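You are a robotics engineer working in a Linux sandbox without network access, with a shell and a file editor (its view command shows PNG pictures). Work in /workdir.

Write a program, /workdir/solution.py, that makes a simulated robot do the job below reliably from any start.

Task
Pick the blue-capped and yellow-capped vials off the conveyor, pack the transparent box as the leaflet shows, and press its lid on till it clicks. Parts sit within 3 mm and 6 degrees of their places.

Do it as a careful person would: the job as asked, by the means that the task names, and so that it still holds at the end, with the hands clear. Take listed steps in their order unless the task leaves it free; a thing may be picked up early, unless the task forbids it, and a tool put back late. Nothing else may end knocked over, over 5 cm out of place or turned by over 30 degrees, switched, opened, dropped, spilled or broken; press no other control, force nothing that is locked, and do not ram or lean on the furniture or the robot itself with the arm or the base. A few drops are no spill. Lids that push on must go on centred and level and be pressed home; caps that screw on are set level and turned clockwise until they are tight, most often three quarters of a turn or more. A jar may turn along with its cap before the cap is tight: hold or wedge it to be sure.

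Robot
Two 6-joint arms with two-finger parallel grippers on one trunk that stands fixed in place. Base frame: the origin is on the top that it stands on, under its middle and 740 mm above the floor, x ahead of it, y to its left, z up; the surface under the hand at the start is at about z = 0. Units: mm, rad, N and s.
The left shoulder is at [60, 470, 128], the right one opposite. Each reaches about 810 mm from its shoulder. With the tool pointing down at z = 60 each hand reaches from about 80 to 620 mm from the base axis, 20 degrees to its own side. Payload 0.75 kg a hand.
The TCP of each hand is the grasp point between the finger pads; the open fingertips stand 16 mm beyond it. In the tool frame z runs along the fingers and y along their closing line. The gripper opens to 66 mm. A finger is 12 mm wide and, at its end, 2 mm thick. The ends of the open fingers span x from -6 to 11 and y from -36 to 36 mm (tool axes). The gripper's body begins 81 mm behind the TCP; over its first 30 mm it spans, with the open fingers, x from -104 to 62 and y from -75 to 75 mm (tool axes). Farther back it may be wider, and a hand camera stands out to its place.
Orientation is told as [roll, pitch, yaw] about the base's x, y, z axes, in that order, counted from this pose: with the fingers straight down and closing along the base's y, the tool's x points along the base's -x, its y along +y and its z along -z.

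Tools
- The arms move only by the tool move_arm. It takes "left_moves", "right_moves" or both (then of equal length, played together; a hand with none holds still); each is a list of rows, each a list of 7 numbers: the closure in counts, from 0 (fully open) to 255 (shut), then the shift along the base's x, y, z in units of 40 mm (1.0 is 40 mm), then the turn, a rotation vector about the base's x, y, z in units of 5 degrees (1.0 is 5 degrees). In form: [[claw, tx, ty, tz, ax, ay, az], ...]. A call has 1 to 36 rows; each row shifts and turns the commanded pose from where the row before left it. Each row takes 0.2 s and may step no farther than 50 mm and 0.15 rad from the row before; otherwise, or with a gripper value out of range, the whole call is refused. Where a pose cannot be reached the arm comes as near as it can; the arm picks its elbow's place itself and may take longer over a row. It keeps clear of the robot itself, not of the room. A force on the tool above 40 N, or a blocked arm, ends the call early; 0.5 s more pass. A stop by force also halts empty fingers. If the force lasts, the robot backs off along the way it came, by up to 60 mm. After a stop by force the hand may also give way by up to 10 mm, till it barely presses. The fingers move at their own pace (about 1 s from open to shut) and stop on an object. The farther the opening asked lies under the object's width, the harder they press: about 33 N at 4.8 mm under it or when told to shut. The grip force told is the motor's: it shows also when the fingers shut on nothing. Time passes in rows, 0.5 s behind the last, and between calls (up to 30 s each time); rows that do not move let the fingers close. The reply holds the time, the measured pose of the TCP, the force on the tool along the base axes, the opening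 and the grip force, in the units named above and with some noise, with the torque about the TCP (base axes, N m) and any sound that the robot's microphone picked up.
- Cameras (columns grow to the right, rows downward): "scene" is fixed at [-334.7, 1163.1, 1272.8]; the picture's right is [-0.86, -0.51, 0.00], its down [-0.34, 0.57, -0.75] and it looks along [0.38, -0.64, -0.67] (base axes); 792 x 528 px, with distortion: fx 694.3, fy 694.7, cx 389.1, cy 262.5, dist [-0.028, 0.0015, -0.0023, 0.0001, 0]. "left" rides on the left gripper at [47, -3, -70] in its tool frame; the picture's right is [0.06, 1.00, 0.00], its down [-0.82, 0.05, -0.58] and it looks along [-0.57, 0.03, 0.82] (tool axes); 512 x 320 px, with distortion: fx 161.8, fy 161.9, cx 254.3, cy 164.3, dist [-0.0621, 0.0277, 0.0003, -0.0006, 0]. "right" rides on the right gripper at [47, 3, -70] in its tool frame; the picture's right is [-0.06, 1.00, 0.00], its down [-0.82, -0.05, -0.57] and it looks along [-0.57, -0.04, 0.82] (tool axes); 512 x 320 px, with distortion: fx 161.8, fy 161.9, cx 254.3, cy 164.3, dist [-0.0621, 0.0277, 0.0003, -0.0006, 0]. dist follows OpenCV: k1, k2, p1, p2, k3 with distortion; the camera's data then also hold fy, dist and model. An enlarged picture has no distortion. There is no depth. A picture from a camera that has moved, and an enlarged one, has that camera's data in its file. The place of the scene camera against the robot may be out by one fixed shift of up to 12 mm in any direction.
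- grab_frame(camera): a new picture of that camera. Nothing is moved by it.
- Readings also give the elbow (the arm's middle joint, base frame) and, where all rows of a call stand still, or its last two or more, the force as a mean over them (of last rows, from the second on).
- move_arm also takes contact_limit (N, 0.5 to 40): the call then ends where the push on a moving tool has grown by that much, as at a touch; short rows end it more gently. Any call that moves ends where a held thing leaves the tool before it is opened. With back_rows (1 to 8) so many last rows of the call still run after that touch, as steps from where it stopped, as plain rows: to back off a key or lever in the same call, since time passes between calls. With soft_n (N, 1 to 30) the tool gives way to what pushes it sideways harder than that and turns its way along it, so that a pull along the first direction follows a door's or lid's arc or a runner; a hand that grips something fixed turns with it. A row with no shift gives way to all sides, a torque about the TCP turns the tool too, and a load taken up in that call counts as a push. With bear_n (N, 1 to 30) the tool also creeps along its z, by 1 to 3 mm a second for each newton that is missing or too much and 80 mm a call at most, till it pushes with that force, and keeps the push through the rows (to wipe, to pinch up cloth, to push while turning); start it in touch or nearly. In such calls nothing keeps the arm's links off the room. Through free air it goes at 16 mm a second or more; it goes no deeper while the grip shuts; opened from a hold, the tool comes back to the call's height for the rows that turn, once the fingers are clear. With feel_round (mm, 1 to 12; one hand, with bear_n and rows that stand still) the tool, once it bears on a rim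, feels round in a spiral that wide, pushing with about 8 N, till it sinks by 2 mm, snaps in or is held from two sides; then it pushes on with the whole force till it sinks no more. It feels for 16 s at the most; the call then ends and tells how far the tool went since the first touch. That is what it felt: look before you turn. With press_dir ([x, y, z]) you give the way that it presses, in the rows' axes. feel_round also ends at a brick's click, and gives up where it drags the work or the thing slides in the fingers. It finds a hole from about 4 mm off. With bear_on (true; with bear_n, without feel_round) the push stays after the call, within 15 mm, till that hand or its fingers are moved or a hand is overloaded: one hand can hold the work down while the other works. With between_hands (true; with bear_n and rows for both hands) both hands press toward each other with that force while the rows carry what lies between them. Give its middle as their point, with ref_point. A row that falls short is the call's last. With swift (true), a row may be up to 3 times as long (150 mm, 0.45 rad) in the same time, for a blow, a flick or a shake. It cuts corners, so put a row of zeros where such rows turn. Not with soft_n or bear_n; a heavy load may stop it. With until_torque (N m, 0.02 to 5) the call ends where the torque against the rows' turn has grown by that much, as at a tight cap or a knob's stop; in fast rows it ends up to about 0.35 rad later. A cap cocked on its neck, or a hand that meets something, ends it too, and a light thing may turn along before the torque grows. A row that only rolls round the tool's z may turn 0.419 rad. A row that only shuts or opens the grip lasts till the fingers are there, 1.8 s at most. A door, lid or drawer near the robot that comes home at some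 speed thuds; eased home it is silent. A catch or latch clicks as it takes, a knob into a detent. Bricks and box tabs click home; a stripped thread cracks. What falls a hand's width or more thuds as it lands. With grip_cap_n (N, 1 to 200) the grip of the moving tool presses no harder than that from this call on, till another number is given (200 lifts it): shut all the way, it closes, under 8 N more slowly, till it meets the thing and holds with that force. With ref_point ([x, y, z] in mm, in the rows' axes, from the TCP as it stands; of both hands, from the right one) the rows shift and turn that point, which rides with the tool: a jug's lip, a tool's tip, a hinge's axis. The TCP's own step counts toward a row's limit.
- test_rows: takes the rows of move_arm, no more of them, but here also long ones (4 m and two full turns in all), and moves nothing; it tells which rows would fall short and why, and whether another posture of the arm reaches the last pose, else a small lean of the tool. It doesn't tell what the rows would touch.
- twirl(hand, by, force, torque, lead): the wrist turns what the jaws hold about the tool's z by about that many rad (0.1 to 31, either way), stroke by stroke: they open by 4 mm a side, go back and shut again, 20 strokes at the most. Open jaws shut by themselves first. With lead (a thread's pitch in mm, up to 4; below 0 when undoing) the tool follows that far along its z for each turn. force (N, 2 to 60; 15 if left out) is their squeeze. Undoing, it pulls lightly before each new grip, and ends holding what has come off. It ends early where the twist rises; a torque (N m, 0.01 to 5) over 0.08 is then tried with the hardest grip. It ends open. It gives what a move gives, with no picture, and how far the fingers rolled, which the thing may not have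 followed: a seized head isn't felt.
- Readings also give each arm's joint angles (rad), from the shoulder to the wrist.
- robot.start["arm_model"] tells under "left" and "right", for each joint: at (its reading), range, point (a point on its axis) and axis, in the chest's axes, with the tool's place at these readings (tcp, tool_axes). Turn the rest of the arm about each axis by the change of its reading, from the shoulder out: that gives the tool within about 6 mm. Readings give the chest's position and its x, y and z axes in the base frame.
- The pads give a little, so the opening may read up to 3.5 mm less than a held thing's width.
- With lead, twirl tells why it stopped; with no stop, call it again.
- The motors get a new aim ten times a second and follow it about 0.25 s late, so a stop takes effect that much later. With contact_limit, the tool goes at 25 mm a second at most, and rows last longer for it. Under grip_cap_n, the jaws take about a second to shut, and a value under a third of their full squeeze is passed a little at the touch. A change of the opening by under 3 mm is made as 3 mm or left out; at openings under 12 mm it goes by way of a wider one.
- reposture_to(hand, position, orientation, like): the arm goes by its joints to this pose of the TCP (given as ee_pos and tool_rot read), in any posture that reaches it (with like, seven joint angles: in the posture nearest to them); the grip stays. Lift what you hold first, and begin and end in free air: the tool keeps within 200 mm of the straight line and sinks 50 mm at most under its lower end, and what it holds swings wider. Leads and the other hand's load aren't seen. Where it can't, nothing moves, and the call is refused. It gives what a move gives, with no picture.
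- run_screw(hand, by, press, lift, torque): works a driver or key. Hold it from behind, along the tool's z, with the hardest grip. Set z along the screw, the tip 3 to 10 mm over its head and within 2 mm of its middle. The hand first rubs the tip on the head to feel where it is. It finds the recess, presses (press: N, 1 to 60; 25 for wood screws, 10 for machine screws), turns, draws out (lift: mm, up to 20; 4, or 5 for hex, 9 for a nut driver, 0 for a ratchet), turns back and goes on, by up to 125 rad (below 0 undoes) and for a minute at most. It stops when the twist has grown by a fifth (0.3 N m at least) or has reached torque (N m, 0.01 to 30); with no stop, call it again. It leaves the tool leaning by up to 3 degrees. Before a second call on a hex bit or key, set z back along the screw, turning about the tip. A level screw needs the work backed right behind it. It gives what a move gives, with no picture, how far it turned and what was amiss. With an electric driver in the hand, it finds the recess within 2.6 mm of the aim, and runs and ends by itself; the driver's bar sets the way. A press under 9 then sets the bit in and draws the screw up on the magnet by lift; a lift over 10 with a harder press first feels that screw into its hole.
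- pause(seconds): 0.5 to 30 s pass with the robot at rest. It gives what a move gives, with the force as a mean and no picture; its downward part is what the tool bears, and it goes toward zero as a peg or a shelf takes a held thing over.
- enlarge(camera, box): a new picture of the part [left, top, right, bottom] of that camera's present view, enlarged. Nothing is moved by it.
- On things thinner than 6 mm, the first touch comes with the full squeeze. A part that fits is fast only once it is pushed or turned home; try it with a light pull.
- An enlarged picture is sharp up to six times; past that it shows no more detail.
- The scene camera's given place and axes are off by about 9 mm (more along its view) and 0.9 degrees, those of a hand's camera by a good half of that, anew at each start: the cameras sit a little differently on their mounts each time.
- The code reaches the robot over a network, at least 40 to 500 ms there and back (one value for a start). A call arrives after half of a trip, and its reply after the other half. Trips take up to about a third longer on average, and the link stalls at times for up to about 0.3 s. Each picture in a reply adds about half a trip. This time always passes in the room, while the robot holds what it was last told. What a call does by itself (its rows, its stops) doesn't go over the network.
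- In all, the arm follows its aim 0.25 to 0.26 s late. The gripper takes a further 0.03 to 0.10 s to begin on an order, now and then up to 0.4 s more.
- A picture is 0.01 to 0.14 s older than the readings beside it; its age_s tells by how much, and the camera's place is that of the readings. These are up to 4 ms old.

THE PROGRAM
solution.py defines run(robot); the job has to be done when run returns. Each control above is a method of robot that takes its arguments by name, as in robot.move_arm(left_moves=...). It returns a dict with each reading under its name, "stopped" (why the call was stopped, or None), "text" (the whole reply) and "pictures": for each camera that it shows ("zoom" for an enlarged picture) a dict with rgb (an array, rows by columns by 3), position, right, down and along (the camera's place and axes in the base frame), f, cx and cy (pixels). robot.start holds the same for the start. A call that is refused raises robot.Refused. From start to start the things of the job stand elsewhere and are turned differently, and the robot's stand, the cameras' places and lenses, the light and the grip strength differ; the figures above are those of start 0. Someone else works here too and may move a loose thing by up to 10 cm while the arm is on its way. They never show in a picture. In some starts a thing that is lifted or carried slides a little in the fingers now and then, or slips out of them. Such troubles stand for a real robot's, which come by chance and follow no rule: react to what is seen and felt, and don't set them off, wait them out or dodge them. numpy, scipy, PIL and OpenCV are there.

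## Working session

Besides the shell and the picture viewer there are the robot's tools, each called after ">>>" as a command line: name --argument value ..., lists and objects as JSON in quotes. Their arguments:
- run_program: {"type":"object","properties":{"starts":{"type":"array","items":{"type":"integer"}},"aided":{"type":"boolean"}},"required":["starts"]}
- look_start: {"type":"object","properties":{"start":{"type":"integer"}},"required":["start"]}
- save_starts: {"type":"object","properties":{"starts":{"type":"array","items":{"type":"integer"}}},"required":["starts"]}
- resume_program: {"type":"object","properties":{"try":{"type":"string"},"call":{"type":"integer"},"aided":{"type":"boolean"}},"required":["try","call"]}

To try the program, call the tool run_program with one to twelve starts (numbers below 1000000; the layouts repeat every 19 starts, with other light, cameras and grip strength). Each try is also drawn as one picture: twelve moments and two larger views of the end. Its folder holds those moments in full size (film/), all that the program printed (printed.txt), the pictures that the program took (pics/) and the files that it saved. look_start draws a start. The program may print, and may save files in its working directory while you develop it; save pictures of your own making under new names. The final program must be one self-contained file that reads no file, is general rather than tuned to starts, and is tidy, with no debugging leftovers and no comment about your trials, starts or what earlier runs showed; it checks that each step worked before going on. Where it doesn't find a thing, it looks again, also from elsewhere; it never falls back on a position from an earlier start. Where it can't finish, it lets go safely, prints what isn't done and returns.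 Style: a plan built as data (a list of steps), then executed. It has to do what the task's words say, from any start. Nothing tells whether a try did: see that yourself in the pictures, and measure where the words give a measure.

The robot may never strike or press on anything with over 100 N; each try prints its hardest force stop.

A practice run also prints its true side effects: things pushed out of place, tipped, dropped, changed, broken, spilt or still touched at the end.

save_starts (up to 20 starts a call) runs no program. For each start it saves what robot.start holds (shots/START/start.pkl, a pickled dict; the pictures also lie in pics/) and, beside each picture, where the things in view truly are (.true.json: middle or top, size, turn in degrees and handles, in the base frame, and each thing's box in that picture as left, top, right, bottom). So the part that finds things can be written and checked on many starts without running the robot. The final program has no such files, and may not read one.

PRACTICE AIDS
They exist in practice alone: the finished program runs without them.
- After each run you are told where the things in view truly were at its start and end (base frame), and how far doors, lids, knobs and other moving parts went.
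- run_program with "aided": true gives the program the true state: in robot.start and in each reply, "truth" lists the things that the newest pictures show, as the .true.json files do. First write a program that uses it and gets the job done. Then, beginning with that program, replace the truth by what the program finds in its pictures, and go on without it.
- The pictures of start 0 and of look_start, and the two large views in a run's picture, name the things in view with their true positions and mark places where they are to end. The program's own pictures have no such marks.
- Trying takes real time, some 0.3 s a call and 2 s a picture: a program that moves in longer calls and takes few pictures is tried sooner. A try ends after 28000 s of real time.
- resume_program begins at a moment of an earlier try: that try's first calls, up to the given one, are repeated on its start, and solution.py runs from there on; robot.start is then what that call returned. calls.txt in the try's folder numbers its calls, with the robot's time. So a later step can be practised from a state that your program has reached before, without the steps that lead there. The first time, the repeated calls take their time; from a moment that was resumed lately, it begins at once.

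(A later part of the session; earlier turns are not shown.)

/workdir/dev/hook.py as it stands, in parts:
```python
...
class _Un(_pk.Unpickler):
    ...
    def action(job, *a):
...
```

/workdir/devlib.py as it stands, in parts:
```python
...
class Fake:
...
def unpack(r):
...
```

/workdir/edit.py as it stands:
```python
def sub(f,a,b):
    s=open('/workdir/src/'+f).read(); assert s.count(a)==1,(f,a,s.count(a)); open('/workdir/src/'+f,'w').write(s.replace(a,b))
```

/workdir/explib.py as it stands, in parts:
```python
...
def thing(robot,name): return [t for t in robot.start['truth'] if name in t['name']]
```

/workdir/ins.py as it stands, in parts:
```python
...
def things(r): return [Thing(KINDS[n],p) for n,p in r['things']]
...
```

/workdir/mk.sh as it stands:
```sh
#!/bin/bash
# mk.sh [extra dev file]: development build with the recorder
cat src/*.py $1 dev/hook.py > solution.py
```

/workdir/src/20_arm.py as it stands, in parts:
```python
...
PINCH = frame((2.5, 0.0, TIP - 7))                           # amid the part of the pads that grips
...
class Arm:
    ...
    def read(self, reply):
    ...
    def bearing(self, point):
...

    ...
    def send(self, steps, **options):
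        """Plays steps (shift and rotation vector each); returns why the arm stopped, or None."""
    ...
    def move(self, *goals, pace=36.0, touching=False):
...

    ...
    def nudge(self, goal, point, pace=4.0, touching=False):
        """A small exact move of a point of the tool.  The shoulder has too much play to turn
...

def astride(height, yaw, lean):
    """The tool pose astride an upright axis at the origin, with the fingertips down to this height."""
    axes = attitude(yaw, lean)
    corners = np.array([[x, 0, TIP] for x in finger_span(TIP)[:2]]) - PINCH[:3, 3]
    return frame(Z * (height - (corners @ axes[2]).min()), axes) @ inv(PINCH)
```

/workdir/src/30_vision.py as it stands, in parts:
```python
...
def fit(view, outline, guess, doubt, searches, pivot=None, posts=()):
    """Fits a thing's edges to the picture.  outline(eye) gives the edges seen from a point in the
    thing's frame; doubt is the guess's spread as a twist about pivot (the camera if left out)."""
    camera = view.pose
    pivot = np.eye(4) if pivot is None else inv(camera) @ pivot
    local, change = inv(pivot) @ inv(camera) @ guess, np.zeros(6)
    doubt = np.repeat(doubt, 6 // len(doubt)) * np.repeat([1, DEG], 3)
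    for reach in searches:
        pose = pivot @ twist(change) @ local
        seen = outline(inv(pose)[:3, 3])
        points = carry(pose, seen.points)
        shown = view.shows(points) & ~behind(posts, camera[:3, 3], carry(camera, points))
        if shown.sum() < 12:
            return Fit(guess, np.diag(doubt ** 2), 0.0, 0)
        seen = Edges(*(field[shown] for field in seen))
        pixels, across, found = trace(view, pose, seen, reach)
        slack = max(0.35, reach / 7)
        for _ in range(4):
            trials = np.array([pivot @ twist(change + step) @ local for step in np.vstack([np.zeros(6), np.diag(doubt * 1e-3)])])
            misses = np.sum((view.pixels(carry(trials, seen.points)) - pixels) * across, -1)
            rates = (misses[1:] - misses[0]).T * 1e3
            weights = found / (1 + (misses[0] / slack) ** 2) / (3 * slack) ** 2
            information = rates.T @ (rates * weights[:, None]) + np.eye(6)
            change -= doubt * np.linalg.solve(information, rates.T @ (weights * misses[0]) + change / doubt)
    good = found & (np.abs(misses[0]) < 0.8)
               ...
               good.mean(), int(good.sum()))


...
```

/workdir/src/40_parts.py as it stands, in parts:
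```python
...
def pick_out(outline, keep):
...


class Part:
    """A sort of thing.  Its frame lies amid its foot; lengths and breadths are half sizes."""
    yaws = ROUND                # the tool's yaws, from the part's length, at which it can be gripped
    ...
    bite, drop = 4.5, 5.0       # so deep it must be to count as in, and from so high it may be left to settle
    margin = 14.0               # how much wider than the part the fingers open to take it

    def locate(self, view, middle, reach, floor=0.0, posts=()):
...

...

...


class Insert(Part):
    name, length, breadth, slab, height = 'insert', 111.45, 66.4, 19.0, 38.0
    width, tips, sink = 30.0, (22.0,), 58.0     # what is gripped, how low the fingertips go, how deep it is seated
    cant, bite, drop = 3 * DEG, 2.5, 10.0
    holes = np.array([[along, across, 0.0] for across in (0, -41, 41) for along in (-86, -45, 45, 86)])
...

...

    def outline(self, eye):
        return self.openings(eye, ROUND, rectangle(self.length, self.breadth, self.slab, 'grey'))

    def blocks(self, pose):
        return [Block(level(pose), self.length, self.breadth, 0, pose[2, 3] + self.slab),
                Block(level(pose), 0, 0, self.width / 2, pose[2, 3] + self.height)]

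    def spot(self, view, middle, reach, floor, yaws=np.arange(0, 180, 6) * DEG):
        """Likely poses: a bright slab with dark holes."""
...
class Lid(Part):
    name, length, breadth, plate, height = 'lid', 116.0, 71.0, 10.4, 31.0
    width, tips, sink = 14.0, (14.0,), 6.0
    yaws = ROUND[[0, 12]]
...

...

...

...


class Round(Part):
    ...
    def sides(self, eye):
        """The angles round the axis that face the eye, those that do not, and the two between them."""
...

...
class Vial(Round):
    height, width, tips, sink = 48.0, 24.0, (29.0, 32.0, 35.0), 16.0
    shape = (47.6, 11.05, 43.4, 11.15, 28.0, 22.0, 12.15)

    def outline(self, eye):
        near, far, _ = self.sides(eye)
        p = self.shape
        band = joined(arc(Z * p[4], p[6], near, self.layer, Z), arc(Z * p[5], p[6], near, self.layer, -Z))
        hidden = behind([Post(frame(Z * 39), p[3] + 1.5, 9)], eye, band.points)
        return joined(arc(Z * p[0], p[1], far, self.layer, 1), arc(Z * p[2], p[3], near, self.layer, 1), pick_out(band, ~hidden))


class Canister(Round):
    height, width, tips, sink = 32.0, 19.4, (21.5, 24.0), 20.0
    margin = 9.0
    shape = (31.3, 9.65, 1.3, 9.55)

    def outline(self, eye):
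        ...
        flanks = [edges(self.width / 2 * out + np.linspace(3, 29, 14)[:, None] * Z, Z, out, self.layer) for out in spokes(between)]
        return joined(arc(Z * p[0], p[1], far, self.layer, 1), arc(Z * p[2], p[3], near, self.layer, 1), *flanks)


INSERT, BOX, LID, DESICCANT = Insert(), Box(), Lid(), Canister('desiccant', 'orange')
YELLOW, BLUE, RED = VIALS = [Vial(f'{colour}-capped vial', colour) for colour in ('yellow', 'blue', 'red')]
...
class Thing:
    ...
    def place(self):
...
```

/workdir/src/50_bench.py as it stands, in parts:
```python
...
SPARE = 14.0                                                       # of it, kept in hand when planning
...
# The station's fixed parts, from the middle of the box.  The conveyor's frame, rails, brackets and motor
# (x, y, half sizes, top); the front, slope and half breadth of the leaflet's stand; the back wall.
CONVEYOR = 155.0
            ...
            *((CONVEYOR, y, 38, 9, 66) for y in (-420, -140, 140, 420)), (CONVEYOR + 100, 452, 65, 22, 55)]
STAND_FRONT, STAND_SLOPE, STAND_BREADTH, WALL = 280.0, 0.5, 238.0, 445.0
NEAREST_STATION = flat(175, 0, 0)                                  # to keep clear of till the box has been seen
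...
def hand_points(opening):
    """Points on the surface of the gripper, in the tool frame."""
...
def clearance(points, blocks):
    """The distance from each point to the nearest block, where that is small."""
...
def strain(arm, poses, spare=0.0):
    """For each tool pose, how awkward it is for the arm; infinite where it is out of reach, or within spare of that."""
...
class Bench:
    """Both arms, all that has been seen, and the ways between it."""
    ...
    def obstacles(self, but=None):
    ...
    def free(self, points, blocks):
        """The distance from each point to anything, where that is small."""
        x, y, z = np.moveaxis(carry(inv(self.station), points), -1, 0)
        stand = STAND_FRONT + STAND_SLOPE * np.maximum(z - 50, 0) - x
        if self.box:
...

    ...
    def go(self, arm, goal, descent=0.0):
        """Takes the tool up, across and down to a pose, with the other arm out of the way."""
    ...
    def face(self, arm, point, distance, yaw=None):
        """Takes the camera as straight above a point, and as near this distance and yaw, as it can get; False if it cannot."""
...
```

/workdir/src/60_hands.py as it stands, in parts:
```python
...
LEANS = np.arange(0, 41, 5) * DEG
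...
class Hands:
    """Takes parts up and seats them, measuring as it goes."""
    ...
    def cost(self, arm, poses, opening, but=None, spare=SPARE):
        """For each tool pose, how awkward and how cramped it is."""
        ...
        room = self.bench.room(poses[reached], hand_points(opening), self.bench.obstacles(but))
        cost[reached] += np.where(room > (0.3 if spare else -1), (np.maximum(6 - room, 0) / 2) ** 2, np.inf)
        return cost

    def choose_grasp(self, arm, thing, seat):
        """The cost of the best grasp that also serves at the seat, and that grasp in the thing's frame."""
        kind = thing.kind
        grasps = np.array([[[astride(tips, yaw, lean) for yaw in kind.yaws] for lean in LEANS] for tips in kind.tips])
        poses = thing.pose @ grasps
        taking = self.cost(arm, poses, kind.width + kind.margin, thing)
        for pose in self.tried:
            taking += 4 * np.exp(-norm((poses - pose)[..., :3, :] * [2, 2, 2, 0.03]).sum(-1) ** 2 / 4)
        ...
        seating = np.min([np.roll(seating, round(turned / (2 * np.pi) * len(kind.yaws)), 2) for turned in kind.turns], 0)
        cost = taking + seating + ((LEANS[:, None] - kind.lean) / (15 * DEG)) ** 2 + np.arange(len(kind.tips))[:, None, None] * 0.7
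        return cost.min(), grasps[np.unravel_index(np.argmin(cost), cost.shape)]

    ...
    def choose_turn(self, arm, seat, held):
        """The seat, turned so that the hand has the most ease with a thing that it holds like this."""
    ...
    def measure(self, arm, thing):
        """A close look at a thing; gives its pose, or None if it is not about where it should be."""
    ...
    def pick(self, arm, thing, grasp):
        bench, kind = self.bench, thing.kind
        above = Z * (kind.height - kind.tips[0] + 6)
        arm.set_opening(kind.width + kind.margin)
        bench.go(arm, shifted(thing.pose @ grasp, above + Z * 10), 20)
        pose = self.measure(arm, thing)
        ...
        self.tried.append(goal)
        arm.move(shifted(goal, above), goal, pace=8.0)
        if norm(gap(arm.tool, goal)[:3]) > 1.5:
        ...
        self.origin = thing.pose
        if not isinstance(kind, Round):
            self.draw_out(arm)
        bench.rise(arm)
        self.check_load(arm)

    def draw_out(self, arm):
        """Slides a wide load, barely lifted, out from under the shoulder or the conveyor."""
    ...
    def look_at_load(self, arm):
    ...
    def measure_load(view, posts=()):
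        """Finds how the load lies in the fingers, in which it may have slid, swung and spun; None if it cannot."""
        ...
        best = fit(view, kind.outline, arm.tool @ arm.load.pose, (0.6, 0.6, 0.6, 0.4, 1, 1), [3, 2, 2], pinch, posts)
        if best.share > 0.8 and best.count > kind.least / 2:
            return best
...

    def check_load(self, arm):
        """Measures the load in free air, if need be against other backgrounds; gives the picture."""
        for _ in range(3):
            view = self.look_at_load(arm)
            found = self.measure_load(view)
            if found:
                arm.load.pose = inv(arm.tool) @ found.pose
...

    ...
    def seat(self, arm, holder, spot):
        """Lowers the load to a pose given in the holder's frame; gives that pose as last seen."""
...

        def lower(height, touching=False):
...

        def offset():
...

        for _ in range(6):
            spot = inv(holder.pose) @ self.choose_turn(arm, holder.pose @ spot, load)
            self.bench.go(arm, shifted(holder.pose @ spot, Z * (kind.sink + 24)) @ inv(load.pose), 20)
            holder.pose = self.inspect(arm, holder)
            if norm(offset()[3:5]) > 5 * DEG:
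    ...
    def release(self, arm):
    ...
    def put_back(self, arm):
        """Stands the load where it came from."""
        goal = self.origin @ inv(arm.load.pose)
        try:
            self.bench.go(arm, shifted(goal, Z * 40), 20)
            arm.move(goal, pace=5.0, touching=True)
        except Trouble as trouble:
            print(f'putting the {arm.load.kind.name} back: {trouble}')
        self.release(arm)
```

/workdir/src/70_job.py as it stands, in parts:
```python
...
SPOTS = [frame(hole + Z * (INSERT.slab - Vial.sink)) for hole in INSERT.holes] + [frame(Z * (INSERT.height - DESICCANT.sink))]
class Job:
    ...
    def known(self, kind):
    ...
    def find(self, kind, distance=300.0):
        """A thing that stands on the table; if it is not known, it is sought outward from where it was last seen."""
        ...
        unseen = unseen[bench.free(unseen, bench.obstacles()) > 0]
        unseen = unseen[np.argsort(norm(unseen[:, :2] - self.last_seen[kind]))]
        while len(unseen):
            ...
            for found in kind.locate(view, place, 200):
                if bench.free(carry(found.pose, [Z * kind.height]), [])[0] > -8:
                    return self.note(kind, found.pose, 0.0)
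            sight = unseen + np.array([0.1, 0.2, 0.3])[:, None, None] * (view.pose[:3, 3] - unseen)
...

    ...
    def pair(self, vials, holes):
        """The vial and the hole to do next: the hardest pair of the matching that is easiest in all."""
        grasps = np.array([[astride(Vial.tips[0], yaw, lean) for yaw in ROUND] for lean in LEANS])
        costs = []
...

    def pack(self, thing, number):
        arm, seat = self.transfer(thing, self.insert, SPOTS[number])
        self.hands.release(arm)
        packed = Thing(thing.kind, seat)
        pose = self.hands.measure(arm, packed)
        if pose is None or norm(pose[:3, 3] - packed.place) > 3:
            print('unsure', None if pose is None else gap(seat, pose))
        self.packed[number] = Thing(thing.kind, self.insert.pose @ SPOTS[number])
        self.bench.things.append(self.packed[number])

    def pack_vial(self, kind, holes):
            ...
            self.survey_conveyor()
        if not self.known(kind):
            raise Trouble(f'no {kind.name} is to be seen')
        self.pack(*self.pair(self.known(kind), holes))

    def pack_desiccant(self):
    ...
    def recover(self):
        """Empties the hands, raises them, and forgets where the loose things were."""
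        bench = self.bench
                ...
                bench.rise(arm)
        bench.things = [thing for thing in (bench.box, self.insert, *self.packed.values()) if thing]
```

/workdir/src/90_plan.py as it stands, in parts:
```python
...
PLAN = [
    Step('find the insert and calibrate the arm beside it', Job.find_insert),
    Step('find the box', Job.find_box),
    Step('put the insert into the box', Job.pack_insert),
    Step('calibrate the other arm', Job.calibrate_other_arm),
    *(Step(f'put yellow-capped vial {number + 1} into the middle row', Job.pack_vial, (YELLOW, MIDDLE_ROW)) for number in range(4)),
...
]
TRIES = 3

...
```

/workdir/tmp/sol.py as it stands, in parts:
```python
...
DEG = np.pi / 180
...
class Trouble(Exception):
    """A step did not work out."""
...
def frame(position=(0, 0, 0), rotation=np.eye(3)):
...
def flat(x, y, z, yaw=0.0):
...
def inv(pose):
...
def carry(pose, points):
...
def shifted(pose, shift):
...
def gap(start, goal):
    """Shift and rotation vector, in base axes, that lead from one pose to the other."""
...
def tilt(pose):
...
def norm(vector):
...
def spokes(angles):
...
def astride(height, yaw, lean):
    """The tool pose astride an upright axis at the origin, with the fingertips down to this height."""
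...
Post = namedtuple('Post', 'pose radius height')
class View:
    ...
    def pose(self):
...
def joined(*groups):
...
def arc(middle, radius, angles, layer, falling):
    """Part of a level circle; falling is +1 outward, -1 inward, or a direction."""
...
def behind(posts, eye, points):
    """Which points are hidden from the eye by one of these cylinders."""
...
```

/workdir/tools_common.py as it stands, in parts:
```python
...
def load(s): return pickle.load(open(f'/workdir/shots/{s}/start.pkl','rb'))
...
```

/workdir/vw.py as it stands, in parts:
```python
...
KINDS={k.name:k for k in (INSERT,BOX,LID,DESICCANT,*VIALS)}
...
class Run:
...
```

View /workdir/tmp/v.png

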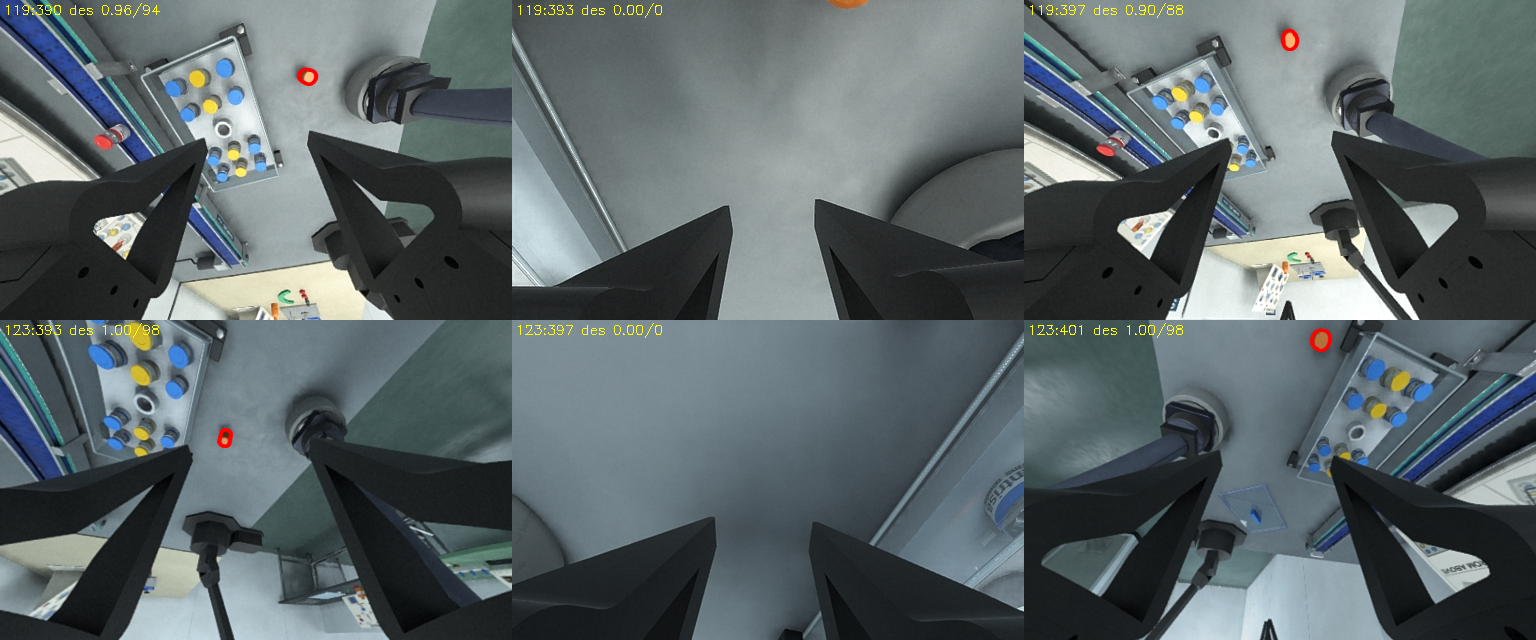

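```bash
cd /workdir && cp -r src old/src_023 && python - <<'E'
from edit import sub
sub('40_parts.py',"""    shape = (47.6, 11.05, 43.4, 11.15, 28.0, 22.0, 12.15)

    def outline(self, eye):
        near, far, _ = self.sides(eye)
        p = self.shape
        band = joined(arc(Z * p[4], p[6], near, self.layer, Z), arc(Z * p[5], p[6], near, self.layer, -Z))
        hidden = behind([Post(frame(Z * 39), p[3] + 1.5, 9)], eye, band.points)
        return joined(arc(Z * p[0], p[1], far, self.layer, 1), arc(Z * p[2], p[3], near, self.layer, 1), pick_out(band, ~hidden))
""","""
    def outline(self, eye):
        \"\"\"The cap, and the band of the same colour on the label.\"\"\"
        near, far, _ = self.sides(eye)
        cap = joined(arc(Z * 47.6, 11.25, far, self.layer, 1), arc(Z * 43.4, 11.25, near, self.layer, 1))
        band = joined(arc(Z * 28.2, 12.0, near, self.layer, Z), arc(Z * 22.9, 12.0, near, self.layer, -Z))
        return joined(cap, pick_out(band, ~behind([Post(frame(Z * 39), 12.7, 9)], eye, band.points)))
""")
sub('40_parts.py',"""    shape = (31.3, 9.65, 1.3, 9.55)
""","")
sub('40_parts.py',"""        p = self.shape
""","")
sub('40_parts.py',"arc(Z * p[0], p[1], far, self.layer, 1), arc(Z * p[2], p[3], near, self.layer, 1), *flanks","arc(Z * 31.3, 9.65, far, self.layer, 1), arc(Z * 1.3, 9.55, near, self.layer, 1), *flanks")
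sub('50_bench.py',"""# (x, y, half sizes, top); the front, slope and half breadth of the leaflet's stand; the back wall.""","""# (x, y, half sizes, top); the front of the leaflet's stand with its ledge (z and x), its half breadth; the back wall.""")
sub('50_bench.py',"STAND_FRONT, STAND_SLOPE, STAND_BREADTH, WALL = 280.0, 0.5, 238.0, 445.0","""STAND_FRONT = (30, 56, 66, 96, 396), (297, 271, 271, 301, 451)
STAND_BREADTH, WALL = 238.0, 445.0""")
sub('50_bench.py',"stand = STAND_FRONT + STAND_SLOPE * np.maximum(z - 50, 0) - x","stand = np.interp(z, *STAND_FRONT) - x")
E
cat > t48.py <<'E'
from vw import *
R=Run('023_117'); b=Bench(Fake(unpack(R.start))); v=R.views[427]
b.things=[Thing(KINDS[n],p) for n,p in v['things']]; b.box=b.things[0]; des=[t for t in b.things if t.kind is DESICCANT][0]
b.things.append(Thing(RED,flat(*(des.place[:2]+[434-543,-84+113]),50)))
print(b.box.kind.name,carry(inv(b.station),des.place))
arm=b.arms[1]; pts=hand_points(28.4); obs=b.obstacles(des)
for tips in (15,18,21.5,24):
  for back in (0,3.5):
    print('tips',tips,'back',back)
    for yaw in (-15,0,15):
        out=''
        for lean in (20,25,30,35,40):
            P=des.pose@frame(-back*spokes(yaw*DEG))@astride(tips,yaw*DEG,lean*DEG)
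            W=carry(P,pts); W2=carry(P@frame(-Z*30),pts)
            out+=' | %d: %5.1f %5.1f %5.1f s%4.1f'%(lean,b.free(W,[]).min(),clearance(W,obs).min(),b.free(W2,obs).min(),strain(arm,P[None],SPARE)[0]+strain(arm,shifted(P[None],Z*80),SPARE)[0])
        print('  %3d'%yaw,out)
E
python t48.py
```

```text
box [268.91 -89.9    0.  ]
tips 15 back 0
  -15  | 20: -14.1  12.5  -0.2 s inf | 25: -10.6   4.9   3.1 s 4.5 | 30:  -7.5  -2.5  -0.6 s 2.9 | 35:  -4.8  -6.9  -4.2 s 2.0 | 40:  -2.1  -9.0  -5.5 s 1.8
    0  | 20:  -7.3  12.5   4.7 s 3.5 | 25:  -3.7   4.9   7.9 s 1.6 | 30:  -1.3  -2.5   6.4 s 0.9 | 35:   1.5  -7.2   6.0 s 0.9 | 40:   4.2  -9.3   4.6 s 1.1
   15  | 20: -15.0  12.6  -1.0 s 1.8 | 25: -11.6   4.9   2.3 s 0.5 | 30:  -8.4  -2.5   5.3 s 0.3 | 35:  -5.8  -6.4   7.5 s 0.4 | 40:  -3.1  -8.5  -0.6 s 0.6
tips 15 back 3.5
  -15  | 20: -10.7  10.0   3.2 s inf | 25:  -7.2   4.4   1.4 s 4.2 | 30:  -4.1  -2.5  -3.3 s 2.7 | 35:  -1.4 -10.3  -5.4 s 1.9 | 40:   1.3 -12.4  -4.6 s 1.7
    0  | 20:  -3.8  11.9   8.2 s 3.1 | 25:  -0.2   4.9   7.1 s 1.4 | 30:   2.2  -2.5   6.0 s 0.8 | 35:   5.0 -10.3   6.6 s 0.9 | 40:   7.7 -12.8   4.6 s 1.2
   15  | 20: -11.7  12.0   2.4 s 1.4 | 25:  -8.3   4.9   5.7 s 0.4 | 30:  -5.1  -2.5   8.7 s 0.3 | 35:  -2.4  -9.8   5.2 s 0.4 | 40:   0.3 -11.9  -2.5 s 0.6
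tips 18 back 0
  -15  | 20: -12.8  13.5   0.0 s inf | 25: -10.2   7.7   3.1 s 4.7 | 30:  -7.5   0.5  -0.6 s 3.0 | 35:  -4.8  -6.9  -4.2 s 2.1 | 40:  -2.1  -9.0  -5.5 s 1.8
    0  | 20:  -6.8  14.4   4.7 s 3.7 | 25:  -4.1   7.9   7.7 s 1.7 | 30:  -1.3   0.5   6.4 s 0.9 | 35:   1.5  -7.2   6.0 s 0.9 | 40:   4.2  -9.3   6.8 s 1.1
   15  | 20: -13.7  15.2  -0.7 s 1.9 | 25: -11.1   7.9   2.3 s 0.5 | 30:  -8.4   0.5   5.1 s 0.3 | 35:  -5.8  -6.4   8.0 s 0.4 | 40:  -3.1  -8.5   0.5 s 0.6
tips 18 back 3.5
  -15  | 20:  -9.4  10.2   3.4 s inf | 25:  -6.8   4.4   1.8 s 4.3 | 30:  -4.1  -0.2  -3.3 s 2.8 | 35:  -1.4  -7.3  -5.4 s 2.0 | 40:   1.3 -12.4  -4.6 s 1.7
    0  | 20:  -3.3  12.0   8.2 s 3.2 | 25:  -0.6   7.9   7.2 s 1.5 | 30:   2.2   0.5   6.0 s 0.8 | 35:   5.0  -7.3   6.6 s 0.9 | 40:   7.7 -12.8   7.6 s 1.2
   15  | 20: -10.3  14.7   2.7 s 1.5 | 25:  -7.7   7.9   5.7 s 0.4 | 30:  -5.1   0.5   8.5 s 0.3 | 35:  -2.4  -7.3   7.9 s 0.4 | 40:   0.3 -11.9   0.5 s 0.6
tips 21.5 back 0
  -15  | 20: -12.8  14.4   0.7 s inf | 25: -10.2   7.7   3.4 s 4.8 | 30:  -7.5   2.8  -0.6 s 3.1 | 35:  -4.8  -3.8  -4.2 s 2.1 | 40:  -2.7  -9.0  -5.5 s 1.8
    0  | 20:  -6.8  15.2   5.1 s 3.9 | 25:  -4.1  10.3   7.7 s 1.8 | 30:  -1.3   4.0   6.4 s 0.9 | 35:   1.1  -3.8   6.0 s 0.9 | 40:   2.9  -9.3   6.8 s 1.1
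   15  | 20: -13.7  18.2  -0.1 s 2.0 | 25: -11.1  11.4   2.7 s 0.6 | 30:  -8.4   4.0   5.1 s 0.3 | 35:  -5.8  -3.8   7.5 s 0.4 | 40:  -3.6  -8.5   4.0 s 0.6
tips 21.5 back 3.5
  -15  | 20:  -9.4  11.3   4.1 s inf | 25:  -6.8   4.4   4.8 s 4.5 | 30:  -4.1  -0.2  -3.3 s 2.9 | 35:  -1.4  -3.8  -5.4 s 2.0 | 40:   0.7 -11.9  -4.6 s 1.8
    0  | 20:  -3.3  13.0   8.6 s 3.4 | 25:  -0.6   8.5   8.5 s 1.5 | 30:   2.2   4.0   6.0 s 0.9 | 35:   4.6  -3.8   6.6 s 0.9 | 40:   6.4 -11.9   7.7 s 1.1
   15  | 20: -10.3  17.9   3.3 s 1.6 | 25:  -7.7  11.0   6.1 s 0.5 | 30:  -5.1   4.0   8.5 s 0.3 | 35:  -2.4  -3.8  10.8 s 0.4 | 40:  -0.2 -11.9   4.0 s 0.6
tips 24 back 0
  -15  | 20: -12.8  15.4   0.9 s inf | 25: -10.2   7.7   3.4 s 5.0 | 30:  -7.9   2.8  -0.6 s 3.2 | 35:  -5.9  -1.3  -4.2 s 2.2 | 40:  -3.9  -9.0  -5.5 s 1.8
    0  | 20:  -6.8  16.3   5.1 s 4.0 | 25:  -4.3  10.3   7.4 s 1.9 | 30:  -2.3   6.5   6.4 s 1.0 | 35:  -0.3  -1.3   6.0 s 0.9 | 40:   1.7  -9.3   6.8 s 1.1
   15  | 20: -13.7  20.5   0.2 s 2.1 | 25: -11.1  13.7   2.7 s 0.6 | 30:  -8.7   6.5   5.1 s 0.3 | 35:  -6.8  -1.3   7.5 s 0.4 | 40:  -4.8  -8.5   6.5 s 0.6
tips 24 back 3.5
  -15  | 20:  -9.4  12.6   4.3 s inf | 25:  -6.8   4.4   6.8 s 4.6 | 30:  -4.5  -0.2  -1.5 s 3.0 | 35:  -2.5  -3.6  -5.4 s 2.1 | 40:  -0.5  -9.4  -4.6 s 1.8
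    0  | 20:  -3.3  14.2   8.6 s 3.5 | 25:  -0.8   8.5  10.1 s 1.6 | 30:   1.2   6.5   6.0 s 0.9 | 35:   3.2  -1.3   6.6 s 0.9 | 40:   5.2  -9.4   7.7 s 1.1
   15  | 20: -10.3  20.2   3.6 s 1.7 | 25:  -7.7  13.2   6.1 s 0.5 | 30:  -5.3   6.5   8.5 s 0.3 | 35:  -3.4  -1.3  10.8 s 0.4 | 40:  -1.4  -9.4   6.5 s 0.6
```

```bash
cd /workdir && python - <<'E'
from edit import sub
sub('50_bench.py',"(297, 271, 271, 301, 451)","(297, 272, 272, 302, 452)")
sub('20_arm.py','''def astride(height, yaw, lean):
    """The tool pose astride an upright axis at the origin, with the fingertips down to this height."""''','''def astride(height, yaw, lean, setback=0.0):
    """The tool pose astride an upright axis at the origin, with the fingertips down to this height."""''')
sub('20_arm.py',"frame(Z * (height - (corners @ axes[2]).min()), axes)","frame(Z * (height - (corners @ axes[2]).min()) - setback * spokes(yaw), axes)")
sub('40_parts.py',"""    margin = 14.0               # how much wider than the part the fingers open to take it
""","""    play = 3.0                  # so near the middle of its seat it is set down
    margin = 14.0               # how much wider than the part the fingers open to take it
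    setbacks = (0.0,)           # by so much the fingers may stay short of its middle
""")
sub('40_parts.py',"    cant, bite, drop = 3 * DEG, 2.5, 10.0","    cant, bite, drop, play = 3 * DEG, 2.5, 10.0, 0.6")
sub('40_parts.py',"    margin = 9.0\n","    margin, setbacks = 9.0, (0.0, 3.5)\n")
sub('60_hands.py',"np.where(room > (0.3 if spare else -1), ","np.where(room > -1.5, ")
sub('60_hands.py','''    def choose_grasp(self, arm, thing, seat):''','''    def hover(self, thing, poses, height):
        """The tool poses from which these are approached: straight above, or back along the fingers under the stand's ledge."""
        if self.bench.free(thing.place + Z * LEDGE, []) < 25:
            return poses @ frame(-Z * height * 1.15)
        return shifted(poses, Z * height)

    def choose_grasp(self, arm, thing, seat):''')
sub('60_hands.py',"""        grasps = np.array([[[astride(tips, yaw, lean) for yaw in kind.yaws] for lean in LEANS] for tips in kind.tips])
        poses = thing.pose @ grasps
        taking = self.cost(arm, poses, kind.width + kind.margin, thing)
""","""        grasps = np.array([[[astride(tips, yaw, lean, setback) for yaw in kind.yaws] for lean in LEANS]
                           for setback in kind.setbacks for tips in kind.tips])
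        poses = thing.pose @ grasps
        taking = np.max([self.cost(arm, self.hover(thing, poses, height), kind.width + kind.margin, thing) for height in (0, 26)], 0)
""")
sub('60_hands.py',"np.arange(len(kind.tips))[:, None, None] * 0.7","np.arange(len(grasps))[:, None, None] * 0.7")
sub('60_hands.py',"""        above = Z * (kind.height - kind.tips[0] + 6)""","""        above = kind.height - kind.tips[0] + 6""")
sub('60_hands.py',"bench.go(arm, shifted(thing.pose @ grasp, above + Z * 10), 20)","bench.go(arm, self.hover(thing, thing.pose @ grasp, above + 10), 20)")
sub('60_hands.py',"arm.move(shifted(goal, above), goal, pace=8.0)","arm.move(self.hover(thing, goal, above), goal, pace=8.0)")
sub('60_hands.py',"""        if not isinstance(kind, Round):
            self.draw_out(arm)
""","""        if isinstance(kind, Round):
            arm.move(self.hover(thing, arm.tool, 26), pace=8.0)
            self.origin = flat(*(arm.tool @ arm.load.pose)[:2, 3], thing.place[2])
        else:
            self.draw_out(arm)
""")
sub('50_bench.py',"STAND_BREADTH, WALL = 238.0, 445.0","LEDGE, STAND_BREADTH, WALL = 60.0, 238.0, 445.0")
sub('50_bench.py',"the front of the leaflet's stand with its ledge (z and x), its half breadth; the back wall.","the front of the leaflet's stand (z and x), its ledge's height, its half breadth; the back wall.")
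sub('60_hands.py',"if best.share > 0.8 and best.count > kind.least / 2:","if best.share > 0.8 and best.count >= kind.least / 3:")
sub('30_vision.py',"if shown.sum() < 12:","if shown.sum() < 10:")
sub('60_hands.py',"""            for _ in range(3):
                if offset()[2] > 2.5:
                    lower(0.5, True)
""","""            for _ in range(6):
                if offset()[2] > 2.5 or norm(offset()[:2]) > kind.play:
                    lower(0.5, True)
""")
sub('60_hands.py','''        """Stands the load where it came from."""
        goal = self.origin @ inv(arm.load.pose)
        try:
            self.bench.go(arm, shifted(goal, Z * 40), 20)
            arm.move(goal, pace=5.0, touching=True)
        except Trouble as trouble:
            print(f'putting the {arm.load.kind.name} back: {trouble}')
        self.release(arm)
''','''        """Stands the load where it came from or, failing that, on whatever lies below it."""
        try:
            place = self.choose_turn(arm, self.origin, arm.load)
            self.bench.go(arm, shifted(place @ inv(arm.load.pose), Z * 30), 20)
            found = self.measure_load(self.look_at_load(arm))
            if found and tilt(found.pose) < 15 * DEG:
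                arm.load.pose = inv(arm.tool) @ found.pose
            for _ in range(2):
                arm.nudge(place @ inv(arm.load.pose), arm.load.place, touching=True)
        except Trouble:
            arm.send([np.r_[-Z * 5, 0, 0, 0]] * int((arm.tool @ arm.load.pose)[2, 3] / 5 + 1), contact_limit=15)
        self.release(arm)
''')
sub('70_job.py',"""                if bench.free(carry(found.pose, [Z * kind.height]), [])[0] > -8:
""","""                if bench.free(carry(found.pose, Z * 12), [] if kind is INSERT else bench.obstacles()) > 0:
""")
sub('70_job.py',"""        packed = Thing(thing.kind, seat)
        pose = self.hands.measure(arm, packed)
        if pose is None or norm(pose[:3, 3] - packed.place) > 3:
            print('unsure', None if pose is None else gap(seat, pose))
""","""        self.confirm(arm, Thing(thing.kind, seat))
""")
sub('70_job.py',"""    def pack(self, thing, number):""","""    def confirm(self, arm, thing):
        \"\"\"Checks that a thing which has been let go stands in its seat, if need be from other sides.\"\"\"
        for yaw in (None, -50, 0, 50):
            if yaw is not None:
                self.bench.face(arm, thing.place + Z * thing.kind.height, 160, arm.bearing(thing.place) + yaw * DEG)
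            pose = self.hands.measure(arm, thing)
            if pose is not None and np.abs(pose[:3, 3] - thing.place).max() < 5:
                return
        raise Trouble(f'the {thing.kind.name} does not stand in its place')

    def pack(self, thing, number):""")
sub('70_job.py',"""        if not self.known(kind):
            raise Trouble(f'no {kind.name} is to be seen')
        self.pack(*self.pair(self.known(kind), holes))
""","""        self.pack(*self.pair(self.known(kind) or [self.find(kind)], holes))
""")
sub('70_job.py',"np.argsort(norm(unseen[:, :2] - self.last_seen[kind]))","np.argsort(norm(unseen[:, :2] - self.last_seen.get(kind, (300, 0))))")
sub('70_job.py','''        """Empties the hands, raises them, and forgets where the loose things were."""''','''        """Empties the hands, raises them, and forgets where the things that are still to be packed were."""''')
sub('70_job.py',"(bench.box, self.insert, *self.packed.values()) if thing]","(bench.box, self.insert, *self.packed.values(), *self.known(RED)) if thing]")
s=open('/workdir/src/90_plan.py').read()
s=s[:s.index('TRIES = 3')]+'''TRIES = 4


def attempt(job, step, troubled=False):
    """Does a step, starting afresh after any trouble; tells whether it is done."""
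    job.hands.tried.clear()
    for _ in range(TRIES):
        try:
            if troubled:
                job.recover()
            step.action(job, *step.arguments)
            return True
        except (Trouble, job.bench.robot.Refused) as trouble:
            print(f'{step.title}: {trouble}')
            troubled = True
    return False


def run(robot):
    job = Job(robot)
    for index, step in enumerate(PLAN):
        if not attempt(job, step):
            attempt(job, PLAN[-1], troubled=True)
            print('Not done:', '; '.join(step.title for step in PLAN[index:-1] or [step]))
            return
'''
open('/workdir/src/90_plan.py','w').write(s)
E
cat >> t48.py <<'E'
H=Hands(b); arm.calibrated=True
import time; t=time.time(); c,g=H.choose_grasp(arm,des,b.things[1].pose@SPOTS[12]); P=des.pose@g
print(c,np.arccos(-P[2,2])/DEG,np.arctan2(-P[0,1],P[1,1])/DEG,carry(g,PINCH[:3,3]),time.time()-t, H.hover(des,P,26)[:3,3]-P[:3,3])
E
python t48.py | tail -1; ./mk.sh; python -c "import solution"
```

```text
9.154574602107763 29.99999999999999 1.5318191048382387e-05 [-3.5   0.   33.56] 0.7744078636169434 [-14.95  -0.    25.89]
```

```bash
cd /workdir && python - <<'E'
from edit import sub
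sub('40_parts.py',"    setbacks = (0.0,)           # by so much the fingers may stay short of its middle\n","")
sub('40_parts.py',"    margin, setbacks = 9.0, (0.0, 3.5)\n","    margin = 9.0\n")
sub('40_parts.py','''    """A sort of thing.  Its frame lies amid its foot; lengths and breadths are half sizes."""''','''    """A sort of thing.  Its frame lies amid its foot; lengths and breadths are half sizes.  It is gripped where
    it has its width, in one of its grips (how low the fingertips go, and how far short of its middle they stay),
    and goes as deep as its sink into its seat."""''')
sub('40_parts.py',"width, tips, sink = 30.0, (22.0,), 58.0     # what is gripped, how low the fingertips go, how deep it is seated","width, grips, sink = 30.0, [(22, 0)], 58.0")
sub('40_parts.py',"width, tips, sink = 14.0, (14.0,), 6.0","width, grips, sink = 14.0, [(14, 0)], 6.0")
sub('40_parts.py',"height, width, tips, sink = 48.0, 24.0, (29.0, 32.0, 35.0), 16.0","height, width, grips, sink = 48.0, 24.0, [(29, 0), (32, 0), (35, 0)], 16.0")
sub('40_parts.py',"height, width, tips, sink = 32.0, 19.4, (21.5, 24.0), 20.0","height, width, grips, sink = 32.0, 19.4, [(24, 0), (21.5, 3.5)], 20.0")
sub('60_hands.py',"""[[[astride(tips, yaw, lean, setback) for yaw in kind.yaws] for lean in LEANS]
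                           for setback in kind.setbacks for tips in kind.tips])""","""[[[astride(yaw, lean, *grip) for yaw in kind.yaws] for lean in LEANS] for grip in kind.grips])""")
sub('60_hands.py',"kind.height - kind.tips[0] + 6","kind.height - min(kind.grips)[0] + 6")
sub('20_arm.py',"def astride(height, yaw, lean, setback=0.0):","def astride(yaw, lean, height, setback):")
sub('70_job.py',"astride(Vial.tips[0], yaw, lean)","astride(yaw, lean, *Vial.grips[0])")
E
sed -i 's/astride(tips,yaw\*DEG,lean\*DEG)/astride(yaw*DEG,lean*DEG,tips,0)/' t48.py; python t48.py | tail -1; grep -n "\.tips" src/*; ./mk.sh; python -c "import solution"
```

```text
10.067516806815718 29.99999999999999 1.5318191048382387e-05 [-3.5   0.   31.06] 0.41516876220703125 [-14.95  -0.    25.89]
```

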